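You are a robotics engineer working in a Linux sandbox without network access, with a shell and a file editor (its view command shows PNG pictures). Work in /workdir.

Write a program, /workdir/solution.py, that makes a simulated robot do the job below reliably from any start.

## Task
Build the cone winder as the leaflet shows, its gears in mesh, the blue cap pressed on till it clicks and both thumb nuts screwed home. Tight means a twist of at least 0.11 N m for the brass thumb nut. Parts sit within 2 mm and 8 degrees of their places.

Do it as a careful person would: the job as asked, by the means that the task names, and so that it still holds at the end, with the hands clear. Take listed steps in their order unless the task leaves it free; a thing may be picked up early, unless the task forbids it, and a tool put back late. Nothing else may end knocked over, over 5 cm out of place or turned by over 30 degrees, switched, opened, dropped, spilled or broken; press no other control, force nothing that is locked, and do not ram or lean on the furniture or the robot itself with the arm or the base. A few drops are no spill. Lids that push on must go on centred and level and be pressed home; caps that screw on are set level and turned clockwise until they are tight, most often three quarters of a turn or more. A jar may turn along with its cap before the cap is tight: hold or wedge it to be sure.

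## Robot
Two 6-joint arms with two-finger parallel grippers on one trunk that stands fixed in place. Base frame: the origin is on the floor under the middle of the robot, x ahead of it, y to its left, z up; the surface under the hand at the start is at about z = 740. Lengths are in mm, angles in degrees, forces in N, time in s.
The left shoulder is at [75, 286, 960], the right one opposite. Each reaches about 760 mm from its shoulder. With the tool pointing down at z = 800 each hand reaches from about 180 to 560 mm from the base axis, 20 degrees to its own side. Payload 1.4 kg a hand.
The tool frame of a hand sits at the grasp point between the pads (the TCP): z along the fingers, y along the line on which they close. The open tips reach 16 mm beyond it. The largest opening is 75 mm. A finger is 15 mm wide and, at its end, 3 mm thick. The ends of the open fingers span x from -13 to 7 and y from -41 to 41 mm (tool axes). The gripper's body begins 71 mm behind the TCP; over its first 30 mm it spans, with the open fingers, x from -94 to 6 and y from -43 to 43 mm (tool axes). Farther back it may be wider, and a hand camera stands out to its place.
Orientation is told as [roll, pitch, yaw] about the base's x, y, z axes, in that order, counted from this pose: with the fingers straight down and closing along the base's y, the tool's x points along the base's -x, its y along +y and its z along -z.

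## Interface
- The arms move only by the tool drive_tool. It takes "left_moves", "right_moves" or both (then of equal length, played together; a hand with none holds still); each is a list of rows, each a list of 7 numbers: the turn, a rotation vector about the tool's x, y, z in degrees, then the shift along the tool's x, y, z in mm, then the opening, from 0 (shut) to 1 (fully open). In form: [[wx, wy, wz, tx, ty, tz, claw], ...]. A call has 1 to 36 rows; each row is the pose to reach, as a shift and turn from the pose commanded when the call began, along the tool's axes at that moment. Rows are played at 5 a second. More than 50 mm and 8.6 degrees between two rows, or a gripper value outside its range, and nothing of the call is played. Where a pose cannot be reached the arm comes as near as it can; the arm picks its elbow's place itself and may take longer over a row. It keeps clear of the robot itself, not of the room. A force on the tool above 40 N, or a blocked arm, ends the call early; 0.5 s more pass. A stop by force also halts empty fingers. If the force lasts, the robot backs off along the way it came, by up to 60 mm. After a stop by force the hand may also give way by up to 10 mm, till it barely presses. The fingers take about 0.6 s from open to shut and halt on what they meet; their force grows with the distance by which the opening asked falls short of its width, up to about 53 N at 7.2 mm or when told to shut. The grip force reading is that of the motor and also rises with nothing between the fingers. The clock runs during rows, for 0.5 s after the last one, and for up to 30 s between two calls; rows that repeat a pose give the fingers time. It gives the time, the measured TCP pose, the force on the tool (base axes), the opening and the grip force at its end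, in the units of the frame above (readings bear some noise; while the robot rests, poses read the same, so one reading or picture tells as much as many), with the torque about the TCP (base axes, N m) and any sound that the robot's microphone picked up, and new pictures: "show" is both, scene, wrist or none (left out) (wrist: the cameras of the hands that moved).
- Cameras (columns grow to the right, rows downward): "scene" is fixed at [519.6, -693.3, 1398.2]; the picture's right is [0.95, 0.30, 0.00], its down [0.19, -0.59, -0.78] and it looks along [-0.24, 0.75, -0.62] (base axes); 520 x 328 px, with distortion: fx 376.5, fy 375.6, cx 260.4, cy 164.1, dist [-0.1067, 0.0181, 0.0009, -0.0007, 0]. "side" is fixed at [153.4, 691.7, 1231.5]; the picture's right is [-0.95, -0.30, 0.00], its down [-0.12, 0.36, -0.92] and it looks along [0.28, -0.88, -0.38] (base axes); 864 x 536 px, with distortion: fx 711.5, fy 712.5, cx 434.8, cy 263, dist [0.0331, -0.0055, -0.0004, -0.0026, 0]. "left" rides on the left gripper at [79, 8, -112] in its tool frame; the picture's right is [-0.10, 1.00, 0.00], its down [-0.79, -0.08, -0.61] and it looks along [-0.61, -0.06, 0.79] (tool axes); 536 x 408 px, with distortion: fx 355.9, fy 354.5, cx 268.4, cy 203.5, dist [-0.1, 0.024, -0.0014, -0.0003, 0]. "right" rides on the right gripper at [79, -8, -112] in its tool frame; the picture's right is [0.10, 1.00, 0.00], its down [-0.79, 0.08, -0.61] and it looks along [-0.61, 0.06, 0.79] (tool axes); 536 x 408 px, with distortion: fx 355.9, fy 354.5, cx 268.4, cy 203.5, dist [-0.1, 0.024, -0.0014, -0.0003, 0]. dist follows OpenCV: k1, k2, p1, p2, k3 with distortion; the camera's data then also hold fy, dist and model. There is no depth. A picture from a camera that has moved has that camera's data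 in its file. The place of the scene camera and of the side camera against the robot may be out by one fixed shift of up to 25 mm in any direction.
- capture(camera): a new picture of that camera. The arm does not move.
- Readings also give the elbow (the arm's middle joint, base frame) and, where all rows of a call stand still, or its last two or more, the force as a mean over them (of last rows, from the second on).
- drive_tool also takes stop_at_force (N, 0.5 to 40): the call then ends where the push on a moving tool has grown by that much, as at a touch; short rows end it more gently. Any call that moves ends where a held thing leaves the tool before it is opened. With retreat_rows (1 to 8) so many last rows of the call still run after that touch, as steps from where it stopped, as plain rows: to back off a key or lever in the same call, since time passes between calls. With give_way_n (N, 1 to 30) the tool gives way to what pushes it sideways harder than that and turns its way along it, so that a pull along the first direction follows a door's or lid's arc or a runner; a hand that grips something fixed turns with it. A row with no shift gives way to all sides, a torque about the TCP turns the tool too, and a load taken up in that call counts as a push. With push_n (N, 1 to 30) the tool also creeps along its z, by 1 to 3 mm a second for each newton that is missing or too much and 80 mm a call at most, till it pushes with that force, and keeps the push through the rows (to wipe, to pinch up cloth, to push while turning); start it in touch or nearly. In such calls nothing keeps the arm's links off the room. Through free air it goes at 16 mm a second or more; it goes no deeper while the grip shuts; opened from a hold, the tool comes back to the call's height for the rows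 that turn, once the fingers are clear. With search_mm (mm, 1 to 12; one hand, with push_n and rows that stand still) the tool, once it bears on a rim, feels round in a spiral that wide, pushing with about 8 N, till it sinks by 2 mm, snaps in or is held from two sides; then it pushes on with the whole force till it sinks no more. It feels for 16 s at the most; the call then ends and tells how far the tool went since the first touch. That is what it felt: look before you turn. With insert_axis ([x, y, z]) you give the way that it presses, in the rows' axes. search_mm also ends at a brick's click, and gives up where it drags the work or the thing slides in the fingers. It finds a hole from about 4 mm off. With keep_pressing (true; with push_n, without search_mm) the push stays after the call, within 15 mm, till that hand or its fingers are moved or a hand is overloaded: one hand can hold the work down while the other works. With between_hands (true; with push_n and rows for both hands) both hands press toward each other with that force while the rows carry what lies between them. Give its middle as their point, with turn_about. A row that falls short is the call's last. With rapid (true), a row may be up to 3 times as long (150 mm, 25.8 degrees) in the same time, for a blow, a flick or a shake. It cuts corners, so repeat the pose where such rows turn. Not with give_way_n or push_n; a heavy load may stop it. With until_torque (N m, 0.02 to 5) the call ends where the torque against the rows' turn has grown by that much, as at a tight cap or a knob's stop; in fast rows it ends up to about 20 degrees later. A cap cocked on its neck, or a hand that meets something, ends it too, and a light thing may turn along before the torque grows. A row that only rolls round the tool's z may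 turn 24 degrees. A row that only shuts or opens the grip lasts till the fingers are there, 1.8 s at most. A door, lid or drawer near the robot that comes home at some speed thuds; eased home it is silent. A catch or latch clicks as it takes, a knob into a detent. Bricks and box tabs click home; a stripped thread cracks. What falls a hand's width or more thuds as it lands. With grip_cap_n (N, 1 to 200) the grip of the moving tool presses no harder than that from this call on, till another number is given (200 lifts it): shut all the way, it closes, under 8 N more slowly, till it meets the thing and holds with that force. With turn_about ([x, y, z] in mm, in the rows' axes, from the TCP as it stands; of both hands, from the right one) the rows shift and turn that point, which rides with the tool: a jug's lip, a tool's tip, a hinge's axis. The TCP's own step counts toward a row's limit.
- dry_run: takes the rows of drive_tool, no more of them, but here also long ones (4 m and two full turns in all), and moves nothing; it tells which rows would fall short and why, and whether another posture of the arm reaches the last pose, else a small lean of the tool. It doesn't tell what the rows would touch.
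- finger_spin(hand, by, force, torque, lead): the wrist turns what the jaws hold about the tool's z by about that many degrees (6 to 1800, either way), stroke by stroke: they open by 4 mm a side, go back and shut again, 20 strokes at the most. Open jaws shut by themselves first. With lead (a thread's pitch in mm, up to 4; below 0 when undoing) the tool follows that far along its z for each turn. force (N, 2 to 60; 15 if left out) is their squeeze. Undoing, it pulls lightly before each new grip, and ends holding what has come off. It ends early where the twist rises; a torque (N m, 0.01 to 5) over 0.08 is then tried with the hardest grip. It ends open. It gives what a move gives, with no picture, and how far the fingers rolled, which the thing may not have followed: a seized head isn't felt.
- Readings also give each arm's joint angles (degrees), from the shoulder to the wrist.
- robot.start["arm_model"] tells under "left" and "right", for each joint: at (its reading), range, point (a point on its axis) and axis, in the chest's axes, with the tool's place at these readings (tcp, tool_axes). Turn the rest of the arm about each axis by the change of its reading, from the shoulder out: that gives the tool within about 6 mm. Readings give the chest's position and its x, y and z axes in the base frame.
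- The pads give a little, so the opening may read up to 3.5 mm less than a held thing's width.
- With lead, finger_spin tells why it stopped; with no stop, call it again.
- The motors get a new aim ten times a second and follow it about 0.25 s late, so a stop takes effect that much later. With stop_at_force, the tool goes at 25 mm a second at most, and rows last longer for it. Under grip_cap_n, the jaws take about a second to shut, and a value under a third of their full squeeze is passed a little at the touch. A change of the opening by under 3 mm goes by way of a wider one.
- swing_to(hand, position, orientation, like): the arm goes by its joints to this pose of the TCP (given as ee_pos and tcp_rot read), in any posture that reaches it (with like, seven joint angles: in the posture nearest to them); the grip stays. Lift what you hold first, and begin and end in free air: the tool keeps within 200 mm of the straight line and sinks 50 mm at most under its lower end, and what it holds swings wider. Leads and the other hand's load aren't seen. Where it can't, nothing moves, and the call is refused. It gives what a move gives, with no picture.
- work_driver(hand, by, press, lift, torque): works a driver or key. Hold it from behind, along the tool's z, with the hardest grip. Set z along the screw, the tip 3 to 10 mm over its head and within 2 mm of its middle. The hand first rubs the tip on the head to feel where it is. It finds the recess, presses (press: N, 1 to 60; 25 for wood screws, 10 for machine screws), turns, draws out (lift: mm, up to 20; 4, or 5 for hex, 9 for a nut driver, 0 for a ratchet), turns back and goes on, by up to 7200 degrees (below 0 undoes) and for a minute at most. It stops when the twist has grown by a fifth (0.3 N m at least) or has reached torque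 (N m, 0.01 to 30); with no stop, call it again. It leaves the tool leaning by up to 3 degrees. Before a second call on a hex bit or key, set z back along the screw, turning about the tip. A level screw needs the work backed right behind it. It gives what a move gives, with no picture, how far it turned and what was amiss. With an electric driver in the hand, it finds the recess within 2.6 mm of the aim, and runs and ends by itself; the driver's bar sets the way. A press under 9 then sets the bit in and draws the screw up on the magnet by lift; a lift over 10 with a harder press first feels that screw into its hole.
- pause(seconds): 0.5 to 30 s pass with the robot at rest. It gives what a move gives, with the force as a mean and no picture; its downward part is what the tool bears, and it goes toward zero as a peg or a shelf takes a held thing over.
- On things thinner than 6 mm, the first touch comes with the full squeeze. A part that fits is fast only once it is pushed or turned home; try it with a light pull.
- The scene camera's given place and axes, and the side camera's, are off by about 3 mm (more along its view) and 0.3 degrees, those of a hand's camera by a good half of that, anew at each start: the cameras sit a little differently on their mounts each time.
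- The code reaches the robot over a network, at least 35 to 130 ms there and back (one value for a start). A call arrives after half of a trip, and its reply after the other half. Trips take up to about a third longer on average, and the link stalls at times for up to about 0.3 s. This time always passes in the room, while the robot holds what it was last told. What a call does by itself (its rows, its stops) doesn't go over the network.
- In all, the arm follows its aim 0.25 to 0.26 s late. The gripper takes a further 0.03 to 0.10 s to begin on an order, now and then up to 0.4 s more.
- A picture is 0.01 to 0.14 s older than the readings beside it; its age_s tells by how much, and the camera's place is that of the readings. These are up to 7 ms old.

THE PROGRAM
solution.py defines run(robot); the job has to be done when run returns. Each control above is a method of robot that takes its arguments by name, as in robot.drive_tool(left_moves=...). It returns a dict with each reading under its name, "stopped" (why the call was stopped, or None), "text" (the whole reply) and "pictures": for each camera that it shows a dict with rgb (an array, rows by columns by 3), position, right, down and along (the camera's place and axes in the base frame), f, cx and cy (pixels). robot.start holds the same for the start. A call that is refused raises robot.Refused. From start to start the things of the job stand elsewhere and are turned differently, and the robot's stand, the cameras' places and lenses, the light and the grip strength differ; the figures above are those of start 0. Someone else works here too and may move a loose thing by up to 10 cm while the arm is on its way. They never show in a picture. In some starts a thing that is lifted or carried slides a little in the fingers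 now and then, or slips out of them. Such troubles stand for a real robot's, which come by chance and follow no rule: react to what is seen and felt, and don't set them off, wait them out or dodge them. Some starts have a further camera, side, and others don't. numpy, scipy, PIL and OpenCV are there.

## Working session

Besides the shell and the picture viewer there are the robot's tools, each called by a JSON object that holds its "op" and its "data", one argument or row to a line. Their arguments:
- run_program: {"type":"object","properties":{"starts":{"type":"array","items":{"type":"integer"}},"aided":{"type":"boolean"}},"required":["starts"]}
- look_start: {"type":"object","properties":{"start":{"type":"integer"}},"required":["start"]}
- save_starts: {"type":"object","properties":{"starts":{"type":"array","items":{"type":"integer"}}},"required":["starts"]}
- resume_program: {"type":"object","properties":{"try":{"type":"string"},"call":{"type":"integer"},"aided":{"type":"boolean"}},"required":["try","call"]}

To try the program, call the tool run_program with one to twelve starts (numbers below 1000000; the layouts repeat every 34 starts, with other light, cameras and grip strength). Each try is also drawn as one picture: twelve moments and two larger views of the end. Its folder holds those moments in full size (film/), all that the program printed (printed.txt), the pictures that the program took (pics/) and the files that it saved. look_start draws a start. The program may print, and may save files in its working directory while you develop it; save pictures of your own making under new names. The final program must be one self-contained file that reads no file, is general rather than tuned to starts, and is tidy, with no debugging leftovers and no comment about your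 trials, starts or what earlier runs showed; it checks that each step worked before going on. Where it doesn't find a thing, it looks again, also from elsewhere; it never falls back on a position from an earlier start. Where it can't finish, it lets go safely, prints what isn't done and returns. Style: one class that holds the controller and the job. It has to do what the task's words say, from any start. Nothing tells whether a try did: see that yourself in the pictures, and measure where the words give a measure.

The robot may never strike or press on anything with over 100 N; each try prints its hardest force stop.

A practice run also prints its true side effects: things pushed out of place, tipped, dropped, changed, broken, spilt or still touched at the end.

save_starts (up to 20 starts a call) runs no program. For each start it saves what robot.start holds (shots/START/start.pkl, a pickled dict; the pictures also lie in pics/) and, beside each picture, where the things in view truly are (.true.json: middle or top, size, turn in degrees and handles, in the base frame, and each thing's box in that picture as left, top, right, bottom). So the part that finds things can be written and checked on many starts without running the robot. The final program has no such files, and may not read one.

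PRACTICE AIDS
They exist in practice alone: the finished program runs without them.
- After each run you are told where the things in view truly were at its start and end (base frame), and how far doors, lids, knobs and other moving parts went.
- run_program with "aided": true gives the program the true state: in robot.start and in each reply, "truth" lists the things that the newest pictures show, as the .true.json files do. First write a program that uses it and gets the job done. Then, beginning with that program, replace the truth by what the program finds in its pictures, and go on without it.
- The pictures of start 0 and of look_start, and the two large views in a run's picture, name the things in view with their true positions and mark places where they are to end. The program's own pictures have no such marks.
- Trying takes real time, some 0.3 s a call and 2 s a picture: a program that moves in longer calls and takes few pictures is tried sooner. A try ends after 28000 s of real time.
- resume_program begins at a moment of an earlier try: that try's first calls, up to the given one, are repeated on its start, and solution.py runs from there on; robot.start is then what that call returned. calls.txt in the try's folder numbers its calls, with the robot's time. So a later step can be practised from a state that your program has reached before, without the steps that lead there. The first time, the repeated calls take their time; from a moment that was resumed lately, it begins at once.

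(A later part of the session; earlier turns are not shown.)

```bash
cd /workdir/dev; cat src/b_pictures.py; cat src/c_models.py
```

```text
# ---------------------------------------------------------------- pictures

def make_view(picture, eye, blockers=()):
    """A picture with its camera's pose, and the hulls that stand in front of the scene."""
    lens = [float(v) for v in (picture["f"], picture["fy"], picture["cx"], picture["cy"], *picture["dist"][:4])]
    smooth = cv2.GaussianBlur(picture["rgb"].astype(np.float32), (0, 0), 0.7)
    return Record(smooth=smooth, lens=lens, eye=eye, blockers=list(blockers), tones=None, ridges=None)


def project(view, points):
    """Pixels of points; those that lie behind the camera or far outside the picture come out negative."""
    local = (points - view.eye[:3, 3].astype(points.dtype)) @ view.eye[:3, :3].astype(points.dtype)
    depth = np.maximum(local[..., 2], 1e-3)
    x, y = np.clip(local[..., 0] / depth, -2, 2), np.clip(local[..., 1] / depth, -2, 2)
    fx, fy, cx, cy, k1, k2, p1, p2 = view.lens
    square = x * x + y * y
    gain = 1 + square * (k1 + k2 * square)
    u = fx * (x * gain + 2 * p1 * x * y + p2 * (square + 2 * x * x)) + cx
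    v = fy * (y * gain + 2 * p2 * x * y + p1 * (square + 2 * y * y)) + cy
    return np.where((square < 2)[..., None], np.stack([u, v], -1), -1000)


def in_picture(view, pixels, margin=3):
    height, width = view.smooth.shape[:2]
    u, v = pixels[..., 0], pixels[..., 1]
    return (u > margin) & (u < width - 1 - margin) & (v > margin) & (v < height - 1 - margin)


def visible(view, points, blockers=()):
    shown = in_picture(view, project(view, points))
    shown[shown] = ~hidden(points[shown], view.eye[:3, 3], [*view.blockers, *blockers])
    return shown


def sample(image, pixels, method=cv2.INTER_LINEAR):
    """The image's values at rows of pixels; zero outside the picture."""
    pixels = np.ascontiguousarray(pixels, np.float32)
    return np.concatenate([cv2.remap(image, pixels[k:k + 30000], None, method) for k in range(0, len(pixels), 30000)])


def sight(view, model, pose, blockers=(), apart=4.0):
    """The visible edge samples of a shape at a pose, with their pixels and outward normals in the picture."""
    eye = view.eye[:3, 3]
    rows = edges(model, carry(inverse(pose), eye), apart * np.linalg.norm(eye - pose[:3, 3]) / view.lens[0])
    points = carry(pose, rows[:, :3])
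    pixels = project(view, points)
    along = (project(view, points + 0.05 * rows[:, 3:6] @ pose[:3, :3].T) - pixels) / 0.05
    out = project(view, points + 0.1 * rows[:, 6:9] @ pose[:3, :3].T) - pixels
    length = np.linalg.norm(along, axis=1)
    normals = along[:, ::-1] * [1, -1] / np.maximum(length, 1e-9)[:, None]
    normals *= np.where((normals * out).sum(1) < 0, -1, 1)[:, None]
    keep = in_picture(view, pixels) & ~hidden(points, eye, view.blockers, 0.8) & ~hidden(points, eye, blockers, -0.3)
    return Record(local=rows[keep, :3], sign=rows[keep, 9], pixels=pixels[keep], normals=normals[keep],
                  weight=(np.minimum(length / apart, 1) * rows[:, 10])[keep], share=keep.sum() / max(len(keep), 1))


def find_edges(view, seen, reach):
    """For each edge sample, the offset along its normal and the merit of the best edge within reach."""
    steps = np.arange(-reach - 1.5, reach + 1.6, 0.5)
    across = seen.pixels[:, None] + seen.normals[:, None] * steps[:, None]
    along = (seen.normals[:, ::-1] * [1, -1])[:, None]
    corner = np.array(view.smooth.shape[1::-1]) - 3
    profile = sum(sample(view.smooth, np.clip(across + k * along, 1, corner), cv2.INTER_CUBIC) for k in (-1, 0, 1)) / 3
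    change = profile[:, 4:] - profile[:, :-4]
    level = (profile[:, 4:] + profile[:, :-4]).mean(2) / 2
    strength = np.linalg.norm(change, axis=2) * (change[..., 0] * seen.sign[:, None] <= 0)
    before, middle, after = strength[:, :-2], strength[:, 1:-1], strength[:, 2:]
    shift = steps[3:-3] + 0.25 * (before - after) / np.minimum(before - 2 * middle + after, -1e-6)
    contrast = middle / (level[:, 1:-1] + 30)
    merit = contrast ** 2 / (contrast ** 2 + 0.12 ** 2) * ((middle >= before) & (middle > after))
    best = np.argmax(np.sqrt(contrast) * merit * np.exp(-np.square(steps[3:-3] / reach)), axis=1)
    rows = np.arange(len(best))
    return np.clip(shift[rows, best], -reach, reach), merit[rows, best]


def fit(view, model, prior, spread, reaches=(6, 4, 2.5, 2), blockers=(), start=None):
    """Fit a shape's pose to the edges of a picture, given a prior pose with its 6 x 6 covariance.

    support is the share of the visible outline that lies on edges, count the number of such samples.
    """
    prior_weight = np.linalg.inv(spread)
    pose = prior if start is None else start
    result = Record(pose=pose, spread=spread, support=0.0, count=0.0, share=0.0, surprise=0.0)
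    for reach in reaches:
        seen = sight(view, model, pose, blockers)
        if len(seen.local) < 6:
            break
        shift, merit = find_edges(view, seen, reach)
        target = seen.pixels + seen.normals * shift[:, None]
        arms = seen.local @ pose[:3, :3].T
        moved = project(view, (pose[:3, 3] + arms)[:, None] + 0.05 * np.eye(3)) - seen.pixels[:, None]
        slope = (moved * seen.normals[:, None]).sum(2) / 0.05
        slope = np.c_[slope, np.radians(np.cross(arms, slope))]
        for scale in (reach / 2, reach / 3, reach / 4, reach / 4):
            miss = ((target - project(view, carry(pose, seen.local))) * seen.normals).sum(1)
            trust = merit * seen.weight / (1 + (miss / scale) ** 2) ** 2 / max(0.7, scale) ** 2
            weight = slope.T @ (slope * trust[:, None]) + prior_weight
            pose = nudge(pose, np.linalg.solve(weight, slope.T @ (trust * miss) + prior_weight @ offset(pose, prior)))
        count = (merit * seen.weight * np.exp(-np.square(miss))).sum()
        step = offset(prior, pose)
        result = Record(pose=pose, spread=np.linalg.inv(weight), support=count / seen.weight.sum(), count=count,
                        share=seen.share, surprise=step @ prior_weight @ step)
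    return result


def depth_spread(view, pose, sigma):
    """The covariance of a pose that is unsure only in its distance from the camera."""
    ray = np.r_[pose[:3, 3] - view.eye[:3, 3], 0, 0, 0]
    return np.outer(ray, ray) * sigma ** 2 / (ray @ ray)


def best_fit(view, model, priors, spread, reaches=(4, 2.5, 2), blockers=()):
    return max((fit(view, model, prior, spread, reaches, blockers) for prior in priors), key=lambda result: result.support)


def turn_square(view, gear, pose, blockers):
    """A gear's pose turned by as many teeth as bring its square onto the edges of a picture."""
    rim, _, square = gear.model.solids[:3]
    poses = [pose @ upright(yaw=wrap(360 * tooth / rim.count, 180)) for tooth in range(int(rim.count * gear.period / 360))]
    return max(poses, key=lambda pose: fit(view, shape(square), pose, spread_of(0.5, 0.5, 0.5, 0.1, 0.1, 0.3), (2, 2),
                                           blockers).support)


def ridges(view):
    """Per pixel, the direction of an edge as a vector of doubled angle, of a length up to 1 for a clear edge."""
    if view.ridges is None:
        across, down = (cv2.Sobel(view.smooth, cv2.CV_32F, *order) / 4 / (view.smooth.mean(2, keepdims=True) + 30)
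                        for order in ((1, 0), (0, 1)))
        xx, xy, yy = (across * across).sum(2), (across * down).sum(2), (down * down).sum(2)
        field = np.dstack([xx - yy, 2 * xy]) / (xx + yy + 0.15 ** 2)[..., None]
        view.ridges = cv2.GaussianBlur(field.astype(np.float32), (0, 0), 0.7)
    return view.ridges


def match(view, model, pose, shifts, blockers=()):
    """How well a shape's outline lies on edges, for the pose moved by each of the shifts."""
    seen = sight(view, model, pose, blockers, apart=5.0)
    if len(seen.local) < 6:
        return np.zeros(len(shifts))
    some = slice(None, None, len(seen.local) // 120 + 1)
    (x, y), weight = seen.normals[some].T, seen.weight[some]
    points = carry(pose, seen.local[some]).astype(np.float32) + shifts[:, None].astype(np.float32)
    field = sample(ridges(view), project(view, points))
    return (field[..., 0] @ (weight * (x * x - y * y)) + field[..., 1] @ (weight * 2 * x * y)) / max(weight.sum(), 1)


def tones(view):
    """Per pixel, the brightness and two colour ratios as logarithms, counted from those of the table."""
    if view.tones is None:
        mix = np.array([[1 / 3, 1, 0], [1 / 3, -1, 1], [1 / 3, 0, -1]], np.float32)
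        image = np.log(view.smooth + 10) @ mix
        points = table_grid(*middle_and_half(BENCH), 8)
        points = points[visible(view, points)]
        values = sample(image, project(view, points)[:, None])[:, 0] if len(points) > 50 else image.reshape(-1, 3)
        warm = values[:, 1] + values[:, 2] > np.percentile(values[:, 1] + values[:, 2], 30)
        view.tones = image - np.median(values[warm], axis=0)
    return view.tones


def table_grid(middle, half, step):
    x, y = np.meshgrid(*[np.arange(-reach, reach + 1e-6, step) + at for at, reach in zip(middle, half)])
    return np.c_[x.ravel(), y.ravel(), np.full(x.size, TABLE)]


def tone_at(view, kind, places):
    """The colour that a part's top would show at each of the places."""
    radius, height = kind.patch
    points = (places[:, None] + np.c_[radius * circle(7), np.full(7, height)]).astype(np.float32)
    return np.median(sample(tones(view), project(view, points)), axis=1)


def tone_miss(view, kind, places):
    return np.square((tone_at(view, kind, places) - kind.tone[0]) / kind.tone[1]).sum(1)


def candidates(view, kind, middle, half, stances, count, blockers=()):
    """Poses within a rectangle of the table at which colour and outline suggest a part, with colour misses and scores."""
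    step = kind.grain * np.clip(np.linalg.norm(view.eye[:3, 3] - [*middle, TABLE]) / view.lens[0], 0.5, 1.0)
    places = table_grid(middle, half, step)
    places = places[visible(view, places + [0, 0, kind.patch[1]])]
    if not len(places):
        return []
    misses = tone_miss(view, kind, places)
    likely = np.argsort(misses)[:min(int((misses < 25).sum()), 150000 // len(stances))]
    likely = likely[~hidden(places[likely] + [0, 0, kind.patch[1]], view.eye[:3, 3], blockers)]
    places, misses = places[likely], misses[likely]
    scores = np.zeros((len(places), len(stances)))
    cells = np.unique(places[:, :2] // 70, axis=0, return_inverse=True)[1].ravel()
    for cell in np.unique(cells):
        inside = cells == cell
        centre = places[inside].mean(0)
        for column, stance in enumerate(stances):
            scores[inside, column] = match(view, kind.model, frame(centre) @ stance, places[inside] - centre)
    best = scores.max(1, initial=-1) - 0.005 * misses
    found = []
    while len(found) < count and best.max(initial=0) > 0:
        index = np.argmax(best)
        found.append((frame(places[index]) @ stances[np.argmax(scores[index])], misses[index], best[index]))
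        best[np.linalg.norm(places - places[index], axis=1) < 12] = -1
    return found


def search_part(view, kind, middle, half, blockers=(), count=3):
    """Fits of a part that stands on the table within a rectangle, the best first."""
    stances = [upright(yaw=yaw) for yaw in kind.yaws]
    found = []
    for pose, miss, _ in candidates(view, kind, middle, half, stances, count):
        slack = np.linalg.norm(view.eye[:3, 3] - pose[:3, 3]) / 300
        result = fit(view, kind.model, pose, spread_of(6, 6, 3 * slack, slack, slack, 8), (4, 3, 2, 2), blockers)
        result.kind, result.score = kind, result.support * min(1, 0.3 + result.share) - 0.008 * miss
        found.append(result)
    return sorted(found, key=lambda result: -result.score)


def search_table(view, kinds, blockers):
    """Sightings of parts anywhere on the table. Of two at one place, the one that explains more of the picture stays."""
    found = [result for kind in kinds for result in search_part(view, kind, *middle_and_half(BENCH), blockers, 4)]
    return [one for one in found if one.score > one.kind.least and not any(
        np.linalg.norm(offset(one.pose, other.pose)[:2]) < 18
        and other.count * other.support ** 2 > one.count * one.support ** 2 for other in found)]


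def resting_ways(kind):
    """The turns in which a fallen part may rest, in groups that have its core at one height."""
    size = np.linalg.norm(kind.model.corners - kind.fall.core, axis=1).max()
    spins = kind.yaws[::len(kind.yaws) // 12 + 1] if kind.model.solids[0].kind == "teeth" or kind is CRANK else (0,)
    ways = [(0, 0, kind.yaws)] + [(lean, spin, np.linspace(0, 360, int(size * lean / 80) + 6, endpoint=False))
                                  for lean in (20, 40, 60) if lean < 1.3 * kind.fall.tips_at for spin in spins[:12]]
    for lean, spins in kind.fall.lies.items():
        around = kind.yaws if lean == 180 else np.linspace(0, 360, int(1.5 * size) + 6, endpoint=False)
        ways += [(lean, spin, around) for spin in spins]
    return [[turn([0, 0, yaw]) @ turn([0, lean, 0]) @ turn([0, 0, spin]) for yaw in around] for lean, spin, around in ways]


def loose_tone(kind):
    return kind.tone[0], kind.tone[1] * [1.6, 1.3, 1.3]


def tone_share(view, kind, pose, blockers):
    """The share of a part's visible body that has the part's colour."""
    solids = [solid.corners for solid in kind.model.solids if solid.corners is not None and solid.trust]
    points = carry(pose, np.vstack([corners.mean(0) + (corners - corners.mean(0)) * 0.7 for corners in solids]))
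    points = points[visible(view, points, blockers)]
    if len(points) < 5:
        return 0.0
    mean, spread = loose_tone(kind)
    return np.exp(-np.square((sample(tones(view), project(view, points)[:, None])[:, 0] - mean) / spread).sum(1) / 10).mean()


def known_scene(view, things):
    """The hulls of known things (shapes with their poses), and the edges that they show in a view."""
    hulls = [placed(model.hulls, pose) for model, pose in things]
    seen = [sight(view, model, pose, sum(hulls[:k] + hulls[k + 1:], []), apart=2.0) for k, (model, pose) in enumerate(things)]
    return Record(hulls=sum(hulls, []), pixels=np.vstack([one.pixels for one in seen]),
                  normals=np.vstack([one.normals for one in seen]))


def judge(view, kind, result, scene):
    """Score a fit by its colour and by those of its edges that no known thing explains."""
    seen = sight(view, kind.model, result.pose, scene.hulls)
    explained = ((np.linalg.norm(seen.pixels[:, None] - scene.pixels, axis=2) < 2)
                 & (np.abs(seen.normals @ scene.normals.T) > 0.9)).any(1)
    support = result.support * (1 - seen.weight @ explained / max(seen.weight.sum(), 1))
    colour = np.clip((tone_share(view, kind, result.pose, scene.hulls) - 0.3) / 0.45, 0, 1)
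    result.score = support * min(1, 0.3 + result.share) * colour
    result.evidence = seen.weight.sum() * (support * colour - 0.25)
    return result


def fit_fallen(view, kind, pose, level, scene):
    """Fit a part that rests with its lowest point near a level, and may lean more or less than in the given pose."""
    for reaches in ((6, 4), (3, 2, 2)):
        ray = carry(pose, kind.fall.core) - view.eye[:3, 3]
        lift = level - pose[2, 3] - lowest_point(kind.model, pose[:3, :3])
        pose = frame(ray * lift / min(ray[2], -0.5 * np.linalg.norm(ray))) @ pose
        spread = spread_about(pose, carry(pose, kind.fall.core), spread_of(6, 6, 1.5, 7, 7, 7)) + depth_spread(view, pose, 2)
        result = fit(view, kind.model, pose, spread, reaches, scene.hulls)
        pose = result.pose
    result.level = level
    return judge(view, kind, result, scene)


def search_fallen(view, kind, grounds, scene, count=40):
    """Fits of a part that may rest in any way on rectangles (middle, half, level), the best first."""
    found = []
    for ways in resting_ways(kind):
        height = kind.fall.core @ ways[0][2] - lowest_point(kind.model, ways[0])
        for middle, half, level in grounds:
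            lift = level - TABLE + height
            body = Record(model=kind.model, patch=(kind.fall.radius, lift), tone=loose_tone(kind), grain=2.0)
            stances = [frame((0, 0, lift), axes) @ frame(-kind.fall.core) for axes in ways]
            found += [(score, pose, level) for pose, _, score in candidates(view, body, middle, half, stances, 4, scene.hulls)]
    found.sort(key=lambda candidate: -candidate[0])
    return sorted((fit_fallen(view, kind, pose, level, scene) for _, pose, level in found[:count]),
                  key=lambda result: -result.evidence)


def search_base(view):
    """The best fit of the base anywhere on the table, for a camera that may be several degrees off."""
    stances = [upright((0, 0, lift), yaw) for yaw in (-6, -3, 0, 3, 6) for lift in (-24, -12, 0, 12, 24)]
    fits = [fit(view, BASE.model, pose, spread_of(20, 20, 20, 4, 4, 4), (12, 8, 6, 4, 3, 2))
            for pose, _, _ in candidates(view, BASE, *middle_and_half(BENCH), stances, 6)]
    return max(fits, key=lambda result: result.support * result.count, default=None)


def middle_and_half(bounds):
    return np.mean(bounds, axis=1), np.ptp(bounds, axis=1) / 2


# ---------------------------------------------------------------- the winder

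TABLE = 740.0
BENCH = ((205, 720), (-440, 300))
PLATE = 13.7
LEFT_SHAFT = Record(at=(0, 53.3), top=74.6)
MIDDLE_SHAFT = Record(at=(0, -7.33), top=44.2)
SPINDLE = Record(at=(0, -45.35), top=135.0)
TAB = Record(at=(-42.1, -86.15), top=29.0)
SHAFTS = (LEFT_SHAFT, MIDDLE_SHAFT, SPINDLE)
WASHER = 15.3
GEAR_SEAT = 15.9
CAP_SEAT = 35.4
SQUARE_SEAT = 50.0
CONE_SEAT = 62.1
PITCH = 1.25
UPRIGHT = 8.0


def part_kind(name, solids, patch, tone, grip=None, fall=None, period=360.0, yaws=(0,), grain=1.5, least=0.38):
    """A kind of part. Its frame lies at its foot, on the axis of its hole.

    patch is the radius and height of a ring on its top and tone the mean and spread of the colour seen there.
    period is the turn after which it fits again. It is sought at yaws on a grid of grain, and a sighting
    from afar needs a score of least.
    """
    return Record(name=name, model=shape(*solids), height=max(solid.high for solid in solids), patch=patch,
                  tone=np.array(tone), grip=grip, fall=fall, period=period, yaws=yaws, grain=grain, least=least)


def grip(width, floor, at=(0, 0), yaws=None):
    """How a part is held: its width, a point between the pads, the finger tips' depth below it, and the turns allowed."""
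    return Record(width=width, at=np.array([*at, floor + 6.0]), below=6.0, yaws=yaws)


def fall(core, lies, tips_at, holds):
    """How a part may lie after a fall, and how it is stood up again.

    core is the middle (x, z) and radius of a plain piece of its body. lies lists the leans at which it comes to
    rest, each with its turns about its own axis. Let go at a lean under tips_at, it drops back onto its foot.
    holds lists the heights at which it may be gripped, each with its width there.
    """
    return Record(core=np.array([core[0], 0.0, core[1]]), radius=core[2], lies=lies, tips_at=tips_at, holds=holds)


def bore(height, radius=4.1, through=True):
    return mark(drum(radius, 0, height, rims=(True, through)))


BASE = part_kind(
    "base",
    [block(59.6, 104.6, PLATE - 12, PLATE - 2.35, at=(0, -2.75), rounded=True, sign=-1, trust=0.5),
     mark(block(6.15, 37.75, 0, PLATE, at=(-49.0, 17.25), sign=1)),
     block(3.0, 7.03, PLATE, TAB.top, at=TAB.at, trust=0.4),
     *[mark(drum(3.8, 0, PLATE + 0.5, at=at, sign=1, trust=0.6))
       for at in ((-50.05, 92.3), (50.05, 92.3), (50.05, -98.25), (-50.05, -48.25))],
     *[mark(drum(10.15, 0, WASHER, at=shaft.at, sign=1)) for shaft in SHAFTS],
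     *[drum(3.95, WASHER, shaft.top, at=shaft.at, rims=(False, False), trust=0.4) for shaft in SHAFTS]],
    patch=(32, PLATE), tone=((-0.45, -0.31, -0.2), (0.25, 0.045, 0.04)), grain=3.0)
SMALL_GEAR = part_kind(
    "small gear",
    [teeth(12, [(11.7, 1.95), (15, 1.65), (17.3, 0.7)], 9.8), drum(11.13, 9.8, 33.05), block(7.78, 7.78, 33.05, 43.3),
     bore(43.3, 4.0)],
    patch=(6, 25), tone=((-0.2, -0.1, -0.19), (0.25, 0.035, 0.05)),
    fall=fall((0, 18, 5), {100: (0, 10, 20), 180: (0,)}, 43, ((21, 22.2), (27, 22.2), (5, 34))),
    grip=grip(22.2, 13), period=90, yaws=np.arange(0, 90, 7.5))
BRASS_GEAR = part_kind(
    "brass gear",
    [teeth(18, [(19.1, 2.0), (22.5, 1.67), (24.8, 0.77)], 8.9), drum(10.1, 8.9, 17.9), bore(17.9)],
    patch=(15, 9), tone=((-0.42, 0.055, 0.22), (0.33, 0.03, 0.085)),
    fall=fall((0, 6, 9), {90: (0,), 160: (0, 7, 14), 180: (0,)}, 70, ((15, 20.2), (4.5, 49))),
    grip=grip(20.2, 10.5), period=20, yaws=(0, 5, 10, 15))
LARGE_GEAR = part_kind(
    "large gear",
    [teeth(30, [(34.1, 1.96), (37.5, 1.66), (39.8, 0.76)], 9.5), drum(12.1, 9.5, 33.8), block(7.8, 7.8, 33.8, 45.0),
     bore(45.0)],
    patch=(27, 9.5), tone=((-0.4, 0.58, -0.23), (0.3, 0.09, 0.05)),
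    fall=fall((0, 9, 16), {130: (0, 4, 8), 180: (0,)}, 70, ((21, 24.2), (28, 24.2))),
    grip=grip(24.2, 13), period=180, yaws=(0, 3, 6, 9))
CRANK = part_kind(
    "crank",
    [block(13.07, 13.07, 0, 11.7), mark(block(8.7, 8.7, 0, 11.7)), block(24.4, 8.65, 0, 8.7, at=(-37.45, 0)),
     drum(8.85, 8.7, 48, at=(-51.1, 0), rims=(True, False)),
     drum(8.85, 48, 53, 4.9, at=(-51.1, 0), rims=(False, True))],
    patch=(11, 11.8), tone=((-0.62, -0.14, -0.26), (0.2, 0.03, 0.04)),
    fall=fall((-28, 4, 3), {93: (90, 270), 90: (180,), 145: (0,)}, 35, ((26, 17.7), (38, 17.7))),
    grip=grip(17.7, 14, at=(-51.1, 0)), yaws=np.arange(0, 360, 5), least=0.48)
CONE_PLATE = part_kind(
    "cone plate", [drum(26.2, 0, 12.1), mark(block(8.35, 8.35, 0, 12.1))],
    patch=(18, 12), tone=((-0.4, 0.13, 0.02), (0.3, 0.025, 0.035)),
    fall=fall((0, 6, 15), {90: (0,)}, 70, ((6, 52),)),
    grip=grip(52, 3), period=90, yaws=np.arange(0, 90, 10))
CAP = part_kind(
    "blue cap", [drum(8.87, 0, 12), bore(12, through=False)],
    patch=(4, 12.8), tone=((-0.2, -0.45, -0.72), (0.3, 0.07, 0.08)),
    fall=fall((0, 6, 3), {88: (0,), 135: (0,), 180: (0,)}, 50, ((6, 17.8),)),
    grip=grip(17.8, 3), period=0, least=0.5)
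CONE = part_kind(
    "cone", [drum(20.15, 0, 12.4, rims=(True, False)), drum(20.15, 12.4, 60, 12.1, rims=(False, True)), bore(60, 4.7)],
    patch=(6, 35), tone=((0.03, 0.035, 0.065), (0.25, 0.035, 0.03)),
    fall=fall((0, 27, 7), {85: (0,), 99: (0,), 180: (0,)}, 38, ((8, 40),)),
    grip=grip(40, 3), period=0)
NUT = part_kind(
    "thumb nut",
    [drum(10.5, 0, 5.2, rims=(True, False), trust=0.6), drum(13.4, 5.2, 14, rims=(True, False)),
     drum(13.4, 14, 14.8, 12.6, rims=(False, True)), bore(14.8, 4.65)],
    patch=(9, 14.8), tone=((-0.14, 0.05, 0.31), (0.35, 0.03, 0.08)),
    fall=fall((0, 9, 6), {90: (0,), 125: (0,), 155: (0,), 180: (0,)}, 48, ((10, 26),)),
    grip=grip(26, 4), period=0)
GUIDE = part_kind(
    "yarn guide",
    [block(14.8, 10.8, 0, 17.7), drum(5.3, 17.7, 75, rims=(True, False)), block(9.5, 3.5, 75, 93.5, trust=0.0)],
    patch=(9, 17), tone=((-0.62, -0.29, -0.21), (0.2, 0.05, 0.04)),
    fall=fall((0, 35, 2), {82: (0, 90), 95: (0, 90)}, 24, ((38, 10.4), (50, 10.4), (62, 10.4))),
    grip=grip(10.4, 42, yaws=(-8, 0, 8, 172, 180, 188)), period=180, yaws=np.arange(0, 180, 10), least=0.5)
KINDS = (LARGE_GEAR, CAP, CONE_PLATE, BRASS_GEAR, CRANK, GUIDE, SMALL_GEAR, CONE, NUT, NUT)
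# What the hands keep clear of: the robot's own slab and shoulders and, counted from the winder's base,
# the other kit on its left and the slanting leaflet behind it.
TRUNK = shape(block(120, 435, 0, 882, at=(52, 0)), *[drum(75, 882, 1020, at=(75, y)) for y in (-286, 286)])
SURROUNDINGS = shape(block(105, 200, 0, 43, at=(0, 480)),
                     *[block(100, 400, 0, high, at=(235 + 0.85 * high, 0)) for high in (20, 60, 100, 140)])


# ---------------------------------------------------------------- the hand

PAD = np.array([1.4, 0.0, 10.0])
WIDEST = 75.0


def finger_outline(gap):
    """The silhouette of both fingers, as the hand's own camera sees them."""
    back = np.array([[6.8, 2.76, 13], [6.8, 5.06, 0], [6.8, 6.96, -11], [6.8, 9.24, -17], [6.8, 20.56, -44]])
    front = np.array([[-14, -0.27, 4], [-26, 0.38, -10], [-42, 1.73, -26]])
    tip = np.array([[6.8, 0.5, 14.43], [6.8, 1.7, 14.43]])
    return shape(*[line((points + [0, gap / 2, 0]) * [1, side, 1], np.array(outward) * [1, side, 1])
                   for side in (-1, 1) for points, outward in ((back, (0, 1, 0)), (front, (0, -1, 0)), (tip, (0, 0, 1)))])


def box_corners(xs, ys, zs):
    return np.array([(x, y, z) for x in xs for y in ys for z in zs], float)


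def hand_hulls(gap):
    """The fingers and the palm, in the tool's frame."""
    finger = np.array([[6.8, 0, 16], [6.8, 2.3, 16], [-4, 0, 16], [-4, 2.3, 16], [6.8, 0, -10], [6.8, 23.5, -48],
                       [6.8, 23.5, -62], [6.8, 3, -62], [-45, 2, -28], [-45, 3, -62], [-45, 15, -62]])
    fingers = [(finger + [0, gap / 2, 0]) * [1, side, 1] for side in (-1, 1)]
    return [hull(points) for points in (*fingers, box_corners((-94, 8), (-50, 50), (-58, -100)))]


def hand_points(gap):
    """Points on the hand's surface in the tool's frame: those of the fingers and those of its body."""
    fingers = []
    for z in np.linspace(16, -62, 17):
        front = np.interp(z, (-58, -43, -30, -20, 0, 16), (-94, -67, -47, -35, -17, -4))
        thick = np.interp(z, (-48, -12, 0, 16), (23.5, 7.2, 5.0, 2.3))
        share = np.linspace(0, 1, int((6.8 - front) / 8) + 3)
        fingers += [(6.8 + (front - 6.8) * k, thick + (min(thick, 5 + 8 * (z < -50)) - thick) * k, z) for k in share]
        fingers += [(6.8, 0, z), (front, 0, z), (6.8, thick / 2, z)]
    fingers = np.vstack([(np.array(fingers) + [0, gap / 2, 0]) * [1, side, 1] for side in (-1, 1)])
    across = np.linspace(-43, 43, 13)
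    body = [box_corners((7, -4, -15, -75, -85, -94), across, [-62]), box_corners(range(-69, -15, 7), across, [-71]),
            box_corners((7, -94), across, (-80, -101)), box_corners((-20, -45, -70), (-43, 43), (-85, -101)),
            box_corners((-15, -73, -125), (-29, 0, 29), (-140, -190)), box_corners(range(0, 70, 10), [0], [-120]),
            box_corners((68, 88, 108), (-22, 0, 22), (-104, -122, -142))]
    return fingers, np.vstack(body)


def hand_pose(point, yaw, tilt):
    """The tool's pose with the pads' middle at a point, heading along yaw and the fingers tilted outward."""
    axes = turn([0, 0, yaw]) @ turn([0, -tilt, 0]) @ np.diag([-1.0, 1.0, -1.0])
    return frame(np.asarray(point, float) - axes @ PAD, axes)


def grip_pose(grip, pose, yaw, tilt):
    """The tool's pose that holds a part which rests at a pose."""
    lowest = 6 * np.cos(np.radians(tilt)) + 5.4 * np.sin(np.radians(abs(tilt)))
    return hand_pose(carry(pose, grip.at) + [0, 0, lowest - grip.below], yaw, tilt)


def rise_over(kind, grip, pose):
    """How far the finger tips have to rise from a grip to pass over the part."""
    return grip.below - lowest_point(kind.model, -pose[:3, :3]) - grip.at @ pose[2, :3]


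def squeezed(pose, grip):
    """Where a part at a pose in the tool's frame comes to lie when the fingers shut on it."""
    point, axis = carry(pose, grip.at), pose[:3, 2]
    return frame(point * [1, 0, 1], turn(np.degrees(np.cross(axis, axis * [1, 0, 1])))) @ frame(-point) @ pose


def crowding(room):
    """A cost that grows as the room round the hand shrinks; above 100 it doesn't fit."""
    return np.interp(room, (-3, 0, 2, 5, 12), (200, 30, 8, 2.5, 0))


def toppling(kind, lean):
    """A cost for letting a part go at a lean."""
    return np.interp(lean, (0, kind.fall.tips_at / 2, kind.fall.tips_at, 90, 100, 180), (0, 2, 32, 30, 46, 75))


def heading_of(tool):
    return np.degrees(np.arctan2(-tool[0, 1], tool[1, 1]))


def tilt_of(tool):
    return np.degrees(np.arctan2(-tool[..., 2, 0], -tool[..., 2, 2]))
```

```bash
cd /workdir/dev; cat src/a_geometry.py; cat x16.py; cat hook.py; cat brief.py; cat build.py
```

```text
"""Builds the cone winder with two soft arms, guided by the cameras on the hands.

Lengths are in mm and angles in degrees. Poses are 4 x 4 matrices in the robot's base frame.
"""
from itertools import product
from types import SimpleNamespace as Record

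import cv2
import numpy as np
from scipy.spatial import ConvexHull


# ---------------------------------------------------------------- rigid motions

def turn(vector):
    """Rotation matrix of a rotation vector."""
    return cv2.Rodrigues(np.radians(np.asarray(vector, float)))[0]


def turn_of(matrix):
    """Rotation vectors of rotation matrices."""
    axis = (matrix[..., [2, 0, 1], [1, 2, 0]] - matrix[..., [1, 2, 0], [2, 0, 1]]) / 2
    sine = np.linalg.norm(axis, axis=-1, keepdims=True)
    cosine = (np.trace(matrix, axis1=-2, axis2=-1)[..., None] - 1) / 2
    return axis / np.maximum(sine, 1e-12) * np.degrees(np.arctan2(sine, cosine))


def frame(place=(0, 0, 0), axes=None):
    pose = np.eye(4)
    pose[:3, 3] = place
    if axes is not None:
        left, _, right = np.linalg.svd(axes)
        pose[:3, :3] = left @ right
    return pose


def upright(place=(0, 0, 0), yaw=0.0):
    return frame(place, turn([0, 0, yaw]))


def inverse(pose):
    return np.linalg.inv(pose)


def carry(pose, points):
    """Points taken through a pose, or rows of points through each of an array of poses."""
    place = pose[:3, 3] if pose.ndim == 2 else pose[:, None, :3, 3]
    return np.asarray(points, float) @ np.swapaxes(pose[..., :3, :3], -1, -2) + place


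def nudge(pose, step):
    """The pose shifted by step[:3] and turned about its own origin by step[3:], along the outer axes."""
    return frame(pose[:3, 3] + step[:3], turn(step[3:]) @ pose[:3, :3])


def offset(pose, other):
    """The step that nudges pose to other."""
    rotation = other[..., :3, :3] @ np.swapaxes(pose[..., :3, :3], -1, -2)
    return np.concatenate([other[..., :3, 3] - pose[..., :3, 3], turn_of(rotation)], -1)


def raised(pose, height):
    return frame((0, 0, height)) @ pose


def turned(pose, point, yaw):
    """The pose turned about the vertical through a point."""
    return upright(point, yaw) @ frame(-np.asarray(point, float)) @ pose


def yaw_of(pose):
    return np.degrees(np.arctan2(pose[1, 0] - pose[0, 1], pose[0, 0] + pose[1, 1]))


def lean_of(pose):
    return np.degrees(np.arccos(np.clip(pose[2, 2], -1, 1)))


def wrap(angle, period=360.0):
    return (angle + period / 2) % period - period / 2


def spread_of(*sigmas):
    return np.diag(np.square(np.array(sigmas, float)))


def spread_about(pose, point, spread, yaw=0.0):
    """A pose's covariance, given the covariance of its motion about a point, along axes turned by yaw."""
    about = np.kron(np.eye(2), turn([0, 0, yaw]))
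    about[:3, 3:] = np.radians(np.cross(about[3:, 3:].T, pose[:3, 3] - point)).T
    return about @ spread @ about.T


# ---------------------------------------------------------------- shapes

def circle(count):
    angles = np.arange(count) * 2 * np.pi / count
    return np.c_[np.cos(angles), np.sin(angles)]


def hull(points):
    """Half spaces, as rows (normal, offset), whose meet is the convex hull of the points."""
    return np.unique(ConvexHull(points).equations.round(4), axis=0)


def prism(foot, top, low, high):
    return np.r_[np.c_[foot, np.full(len(foot), low)], np.c_[top, np.full(len(top), high)]]


def drum(radius, low, high, top=None, at=(0, 0), rims=(True, True), sign=0, trust=1.0):
    """An upright cylinder or cone. sign tells if it is redder (1) or less red (-1) than what lies around it."""
    top = radius if top is None else top
    return Record(kind="drum", radius=radius, top=top, low=low, high=high, at=np.array(at, float), rims=rims, sign=sign,
                  trust=trust, corners=prism(at + radius * circle(14), at + top * circle(14), low, high))


def block(half_x, half_y, low, high, at=(0, 0), rounded=False, sign=0, trust=1.0):
    """An upright box. A rounded one shows no edges but its silhouette."""
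    outline = np.array(at, float) + np.array([[1, -1], [1, 1], [-1, 1], [-1, -1]]) * [half_x, half_y]
    return Record(kind="block", half=np.array([half_x, half_y]), at=np.array(at, float), outline=outline, low=low,
                  high=high, rounded=rounded, sign=sign, trust=trust, corners=prism(outline, outline, low, high))


def teeth(count, flank, high):
    """A gear rim with a tooth along x. flank lists the radius and half width of a tooth from its root to its tip."""
    side = np.array([(radius, -half) for radius, half in flank] + flank[::-1])
    outline = np.vstack([side @ turn([0, 0, 360 * k / count])[:2, :2].T for k in range(count)])
    root = flank[0][0] * circle(14)
    return Record(kind="teeth", count=count, outline=outline, radius=flank[-1][0], top=flank[-1][0], at=np.zeros(2), low=0.0,
                  high=high, rounded=False, sign=0, trust=1.0, corners=prism(root, root, 0, high))


def mark(solid):
    """Only the outlines of a solid's ends: a hole's mouths or a flat patch."""
    solid.corners = None
    return solid


def line(points, outward):
    """A free edge through the points."""
    points = np.array(points, float)
    return Record(kind="line", points=points, outward=np.tile(outward, (len(points) - 1, 1)), sign=0, trust=1.0,
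                  corners=None)


def shape(*solids):
    bulks = [solid.corners for solid in solids if solid.corners is not None]
    return Record(solids=solids, hulls=[hull(corners) for corners in bulks], corners=np.vstack([np.zeros((0, 3)), *bulks]))


def strokes(starts, ends, outward, spacing, sign):
    """Sample straight edges. Each row holds a point, its tangent, the outward direction and the sign."""
    lengths = np.linalg.norm(ends - starts, axis=1)
    counts = np.maximum(np.round(lengths / spacing), 1).astype(int)
    index = np.repeat(np.arange(len(starts)), counts)
    share = (np.arange(len(index)) - np.repeat(np.cumsum(counts) - counts, counts) + 0.5) / counts[index]
    along = (ends - starts)[index]
    return np.c_[starts[index] + along * share[:, None], along / counts[index, None], outward[index],
                 np.broadcast_to(sign, len(starts))[index]]


def drum_edges(solid, eye, spacing):
    toward = eye[:2] - solid.at
    distance = max(np.linalg.norm(toward), 1e-6)
    bulk = solid.corners is not None
    taper = (solid.top - solid.radius) / max(solid.high - solid.low, 1e-6)
    limit = (solid.radius + taper * (eye[2] - solid.low)) / distance
    rows = []
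    for radius, height, shown, open_to_eye in ((solid.radius, solid.low, solid.rims[0], eye[2] < solid.low),
                                               (solid.top, solid.high, solid.rims[1], eye[2] > solid.high)):
        if shown:
            out = circle(max(10, int(2 * np.pi * radius / spacing)))
            facing = (out @ toward / distance > limit) & bulk
            flat = np.zeros(len(out))
            along = out[:, ::-1] * [-1, 1] * 2 * np.pi * radius / len(out)
            rim = np.c_[solid.at + radius * out, flat + height, along, flat, out, flat,
                        np.where(facing & open_to_eye, 0, solid.sign)]
            rows.append(rim[facing | open_to_eye])
    if bulk and abs(limit) < 1:
        angles = np.arctan2(toward[1], toward[0]) + np.array([-1, 1]) * np.arccos(limit)
        out = np.c_[np.cos(angles), np.sin(angles)]
        ends = prism(solid.at + solid.radius * out, solid.at + solid.top * out, solid.low, solid.high)
        rows.append(strokes(ends[:2], ends[2:], np.c_[out, [0, 0]], spacing, solid.sign))
    return rows


def outline_edges(solid, eye, spacing):
    here, after = solid.outline, np.roll(solid.outline, -1, axis=0)
    out = np.c_[after[:, 1] - here[:, 1], here[:, 0] - after[:, 0], np.zeros(len(here))]
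    out /= np.linalg.norm(out, axis=1)[:, None]
    facing = (((eye[:2] - here) * out[:, :2]).sum(1) > 0) & (solid.corners is not None)
    low, high = np.split(prism(here, here, solid.low, solid.high), 2)
    rows = []
    for level, open_to_eye in ((high, eye[2] > solid.high), (low, eye[2] < solid.low)):
        shown = facing ^ open_to_eye if solid.rounded else facing | open_to_eye
        if open_to_eye or solid.kind == "block":
            sign = np.where(facing & open_to_eye, 0, solid.sign)
            rows.append(strokes(level[shown], np.roll(level, -1, axis=0)[shown], out[shown], spacing, sign[shown]))
    if solid.kind == "teeth":
        facing &= np.minimum(np.hypot(*here.T), np.hypot(*after.T)) > solid.radius - 0.01
    if not solid.rounded:
        before = np.roll(facing, 1)
        seen = facing | before
        back = np.where(facing[:, None], np.roll(out, 1, axis=0), out)
        rows.append(strokes(low[seen], high[seen], back[seen], spacing, np.where(facing & before, 0, solid.sign)[seen]))
    return rows


def hidden(points, eye, hulls, skin=0.0):
    """Which of the points have one of the hulls, grown by skin, between them and the eye."""
    covered = np.zeros(len(points), bool)
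    for planes in hulls:
        near = points @ planes[:, :3].T + planes[:, 3] - skin
        far = planes[:, :3] @ eye + planes[:, 3] - skin
        close = ~((near > 0) & (far > 0)).any(1)
        if close.any():
            near = near[close]
            crossing = near / np.where(np.abs(near - far) < 1e-9, 1e-9, near - far)
            covered[close] |= np.where(near > 0, crossing, 0).max(1) < np.where(far > 0, crossing, 1).min(1)
    return covered


def edges(model, eye, spacing):
    """The edge samples of a shape that an eye (in the shape's own frame) sees, each with its solid's trust."""
    rows = [np.zeros((0, 11))]
    for solid in model.solids:
        if solid.kind == "line":
            found = [strokes(solid.points[:-1], solid.points[1:], solid.outward, spacing, solid.sign)]
        else:
            found = (drum_edges if solid.kind == "drum" else outline_edges)(solid, eye, spacing)
        rows += [np.c_[some, np.full(len(some), solid.trust)] for some in found]
    rows = np.vstack(rows)
    return rows[~hidden(rows[:, :3], eye, model.hulls, -0.3)]


def placed(hulls, pose):
    """Hulls of a shape, taken to where the shape stands."""
    back = inverse(pose)
    return [planes @ back for planes in hulls]


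def distance_to(model, points, under=False):
    """How far points (in a shape's frame) stay from the shape and, if asked for, from all that lies under it."""
    least = np.full(points.shape[:-1], np.inf)
    for solid in model.solids:
        if solid.corners is None:
            continue
        flat = points[..., :2] - solid.at
        if solid.kind == "block":
            beyond = np.abs(flat) - solid.half
            aside = np.linalg.norm(np.maximum(beyond, 0), axis=-1) + np.minimum(beyond.max(-1), 0)
        else:
            radius = np.interp(points[..., 2], (solid.low, solid.high), (solid.radius, solid.top))
            aside = np.hypot(flat[..., 0], flat[..., 1]) - radius
        above = np.maximum(points[..., 2] - solid.high, -np.inf if under else solid.low - points[..., 2])
        outside = np.hypot(np.maximum(aside, 0), np.maximum(above, 0))
        least = np.minimum(least, outside + np.minimum(np.maximum(aside, above), 0))
    return least


def distance_over(model, points):
    return distance_to(model, points, under=True)


def lowest_point(model, axes):
    """The height of a turned shape's lowest point over its origin."""
    rims = [prism(solid.outline, solid.outline, 0, solid.high) for solid in model.solids if solid.kind == "teeth"]
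    return (np.vstack([model.corners, *rims]) @ axes[2]).min()


def experiment(w):
    steps, begin = w.steps, w.begin
    def wrapped():
        def one(name, step):
            def go():
                w.note('STEP', name); step(); w.checkpoint(name.replace(' ', '_'))
            return go
        return {name: one(name, step) for name, step in steps().items()}
    def begun():
        begin(); w.checkpoint('survey')
    w.steps, w.begin = wrapped, begun
    w.build()
    print('end', w.t)
import pickle, time, os, traceback, base64, zlib
np.set_printoptions(precision=1, suppress=True, linewidth=200)


RESUME = None


class Proxy:
    def __init__(s, robot, owner):
        s.r, s.o, s.start, s.Refused, s.n, s.log = robot, owner, robot.start, robot.Refused, 0, []
        s.drop = None

    def __getattr__(s, name):
        def call(**kw):
            s.o.flush()
            key = [k for k in kw if k.endswith('_moves')]
            if name == 'drive_tool' and s.drop is not None and len(kw[key[0]]) > 4:
                rows = [list(r) for r in kw[key[0]]]; k = int(s.drop * len(rows)); s.drop = None
                rows = rows[:k + 3]; gap = s.o.reply[key[0][:-5] + 'finger_gap']
                for r in rows[k:]: r[6] = min(1, (gap + 10) / 75)
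                s.r.drive_tool(**{key[0]: rows}); s.n += 1; s.log.append(('injected', {}, {}))
                r = s.r.drive_tool(**{key[0]: [[0] * 7] * 3}); r['stopped'] = 'left the tool'
                s.o.note('  INJECTED at row', k, r[key[0][:-5] + 'ee_pos'])
            else:
                r = getattr(s.r, name)(**kw)
            s.n += 1
            s.log.append((name, kw, r))
            if 'truth' in r: s.o.truth = r['truth']
            if 'time' in r:
                s.o.t = r['time']
                extra = [l for l in r['text'].split('\n') if not l.startswith(('time', 'left_', 'right_', 'chest', 'left joints', 'right joints', 'truth'))]
                extra = [l[:110] for l in extra if not l.startswith('stops so far')]
                if extra or r.get('stopped'): s.o.note('  ROBOT', extra)
            return r
        return call


class Dev(WinderBuilder):
    def __init__(s, robot):
        s.pending, s.count, s.t, s.truth, s.t0 = None, 0, 0, [], time.time()
        s.file = open('log.txt', 'w'); s.views = []
        if RESUME:
            s.robot = Proxy(robot, s); s.restore('/workdir/runs/%s/ck_%s.pkl' % RESUME); s.reply = robot.start
        else:
            super().__init__(Proxy(robot, s))

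    def note(s, *things):
        text = ' '.join('%.2f' % t if isinstance(t, (float, np.floating)) else str(t) for t in things)
        s.file.write('[%d %.0f/%.0f] %s\n' % (s.robot.n, s.t, time.time() - s.t0, text)); s.file.flush()

    def look(s, arm, *a, **k):
        v = super().look(arm, *a, **k)
        s.count += 1; s.pending = v; v.call = len(s.robot.log) - 1; f = getattr(v, 'base_fit', None)
        s.note('  look', s.count, arm.side[0], v.tool[:3, 3], 'h%.1f t%.1f' % (heading_of(v.tool), tilt_of(v.tool)),
               *(('base', v.on_base, f.support, int(f.count), offset(s.base, f.pose), 'sd', np.sqrt(np.diag(f.spread))[:3]) if f else ()))
        return v

    def flush(s):
        v, s.pending = s.pending, None
        if v is None: return
        s.views.append(dict(n=s.count, call=v.call, lens=v.lens, eye=v.eye, tool=v.tool, gap=v.gap, side=v.arm.side, on_base=v.on_base, base=s.base, truth=s.truth, blockers=v.blockers,
            parts=[(p.kind.name, p.pose) for p in s.parts], held=(v.arm.held.part.kind.name, v.tool @ v.arm.held.pose) if v.arm.held else None))
        im = cv2.resize(v.smooth, None, fx=2, fy=2, interpolation=cv2.INTER_CUBIC)
        im = np.clip(255 * (np.maximum(im, 0) / 255.) ** .7, 0, 255).astype(np.uint8)
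        things = [(m, p, (0, 255, 255)) for m, p in s.standing()]
        if v.arm.held: things.append((v.arm.held.part.kind.model, v.tool @ v.arm.held.pose, (255, 0, 255)))
        for m, p, col in things:
            others = [h for mm, pp, _ in things if pp is not p for h in placed(mm.hulls, pp)]
            for u in sight(v, m, p, others).pixels: cv2.circle(im, tuple(np.int32(np.round(u * 2 + .5))), 1, col, -1)
        im = np.ascontiguousarray(im[::-1, ::-1, ::-1]); cv2.putText(im, str(s.count), (5, 30), 0, 1, (0, 0, 255), 2)
        cv2.imwrite('v%03d.jpg' % s.count, im)

    def true_of(s, kind):
        key = {'small gear': 'small', 'brass gear': 'brass g', 'large gear': 'large', 'crank': 'crank', 'cone plate': 'cone p', 'blue cap': 'blue', 'cone': 'winding', 'thumb nut': 'brass t', 'yarn guide': 'yarn'}[kind.name]
        return 'T' + ';'.join('%d,%d,%d y%d t%d f%d' % (*t['centre'], t['yaw'], t['tilt'], t['foot_top_z'][0]) for t in s.truth if t['name'].startswith(key))

    def checkpoint(s, name):
        state = {k: v for k, v in s.__dict__.items() if k not in ('robot', 'file', 'pending', 'reply', 't0', 'truth', 'views') and not callable(v)}
        state = {k: v for k, v in state.items() if k not in ('steps', 'begin', 'bring', 'screw_home')}
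        kinds = [p.kind for p in s.parts]; state['calls'] = s.robot.n
        for p in s.parts: p.kind = None
        pickle.dump(state, open('ck_%s.pkl' % name, 'wb'))
        for p, k in zip(s.parts, kinds): p.kind = k
        s.note('CHECKPOINT', name)

    def restore(s, path):
        s.__dict__.update(pickle.load(open(path, 'rb')))
        for p, k in zip(s.parts, KINDS): p.kind = k
        s.robot.n = s.calls if 'calls' in s.__dict__ else 0



def run(robot):
    w = Dev(robot)
    try:
        experiment(w)
    except Exception:
        print(traceback.format_exc()[-500:]); w.note(traceback.format_exc())
    w.flush()
    pickle.dump((robot.start, w.robot.log), open('log.pkl', 'wb'))
    pickle.dump(w.views, open('views.pkl', 'wb'))
import sys,glob,re
n=sys.argv[1] if len(sys.argv)>1 else sorted(glob.glob('/workdir/runs/[0-9]*'))[-1].split('/')[-1][:3]
for d in sorted(glob.glob('/workdir/runs/%s_*'%n)):
    try: L=open(d+'/log.txt').read().split('\n')
    except OSError: continue
    out=[]; extra=[]
    for l in L:
        m=re.match(r'\[(\d+) (\d+)/(\d+)\] (.*)',l)
        if not m:
            pass
            continue
        t=m.group(4); T=m.group(2),m.group(3)
        if t.startswith('STEP'): out.append(t[5:].replace('nut over the ','n.').replace(' gear','').replace('cone plate','plate').replace('blue ','').replace('yarn ','')+':')
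        elif t.startswith('plan'): out[-1]+=re.search(r' (left|right) ',t).group(1)[0]+t.split()[-4][:-3]+' '
        elif t.startswith('  hole'): out[-1]+='x'
        elif t.startswith('  rubbed'): out[-1]+='o'
        elif t.startswith('seated'): out[-1]+=' (%s %s)'%(re.search(r' 0(\.\d\d)',t).group(1),re.search(r'\[(.*?)\]',t).group(1).split()[2])
        elif t.startswith(('TROUBLE','FAILED','set down')) or 'ROBOT' in t and 'snap' not in t and 'torque' not in t: extra.append('    '+l[:130])
    print(d.split('/')[-1],'/'.join(T),' '.join(out)); print('\n'.join(extra[:8])) if extra else 0
import glob,sys,re
def source(dev=None):
    s=''.join(open(f).read() for f in sorted(glob.glob('/workdir/dev/src/*.py')))
    if dev=='final':
        s=s.replace('    def note(self, *things):\n        pass\n\n','')
        s=''.join(l for l in s.splitlines(True) if not l.strip().startswith('self.note(') and 'view.base_fit' not in l)
        assert 'note' not in s and 'true_of' not in s
        compile(s,'solution.py','exec')
    elif dev: s+='\n\n'+open('/workdir/dev/hook.py').read()+'\n\n'+open('/workdir/dev/'+dev).read()
    return s
if __name__=='__main__':
    open('/workdir/solution.py','w').write(source(*sys.argv[1:]))
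```

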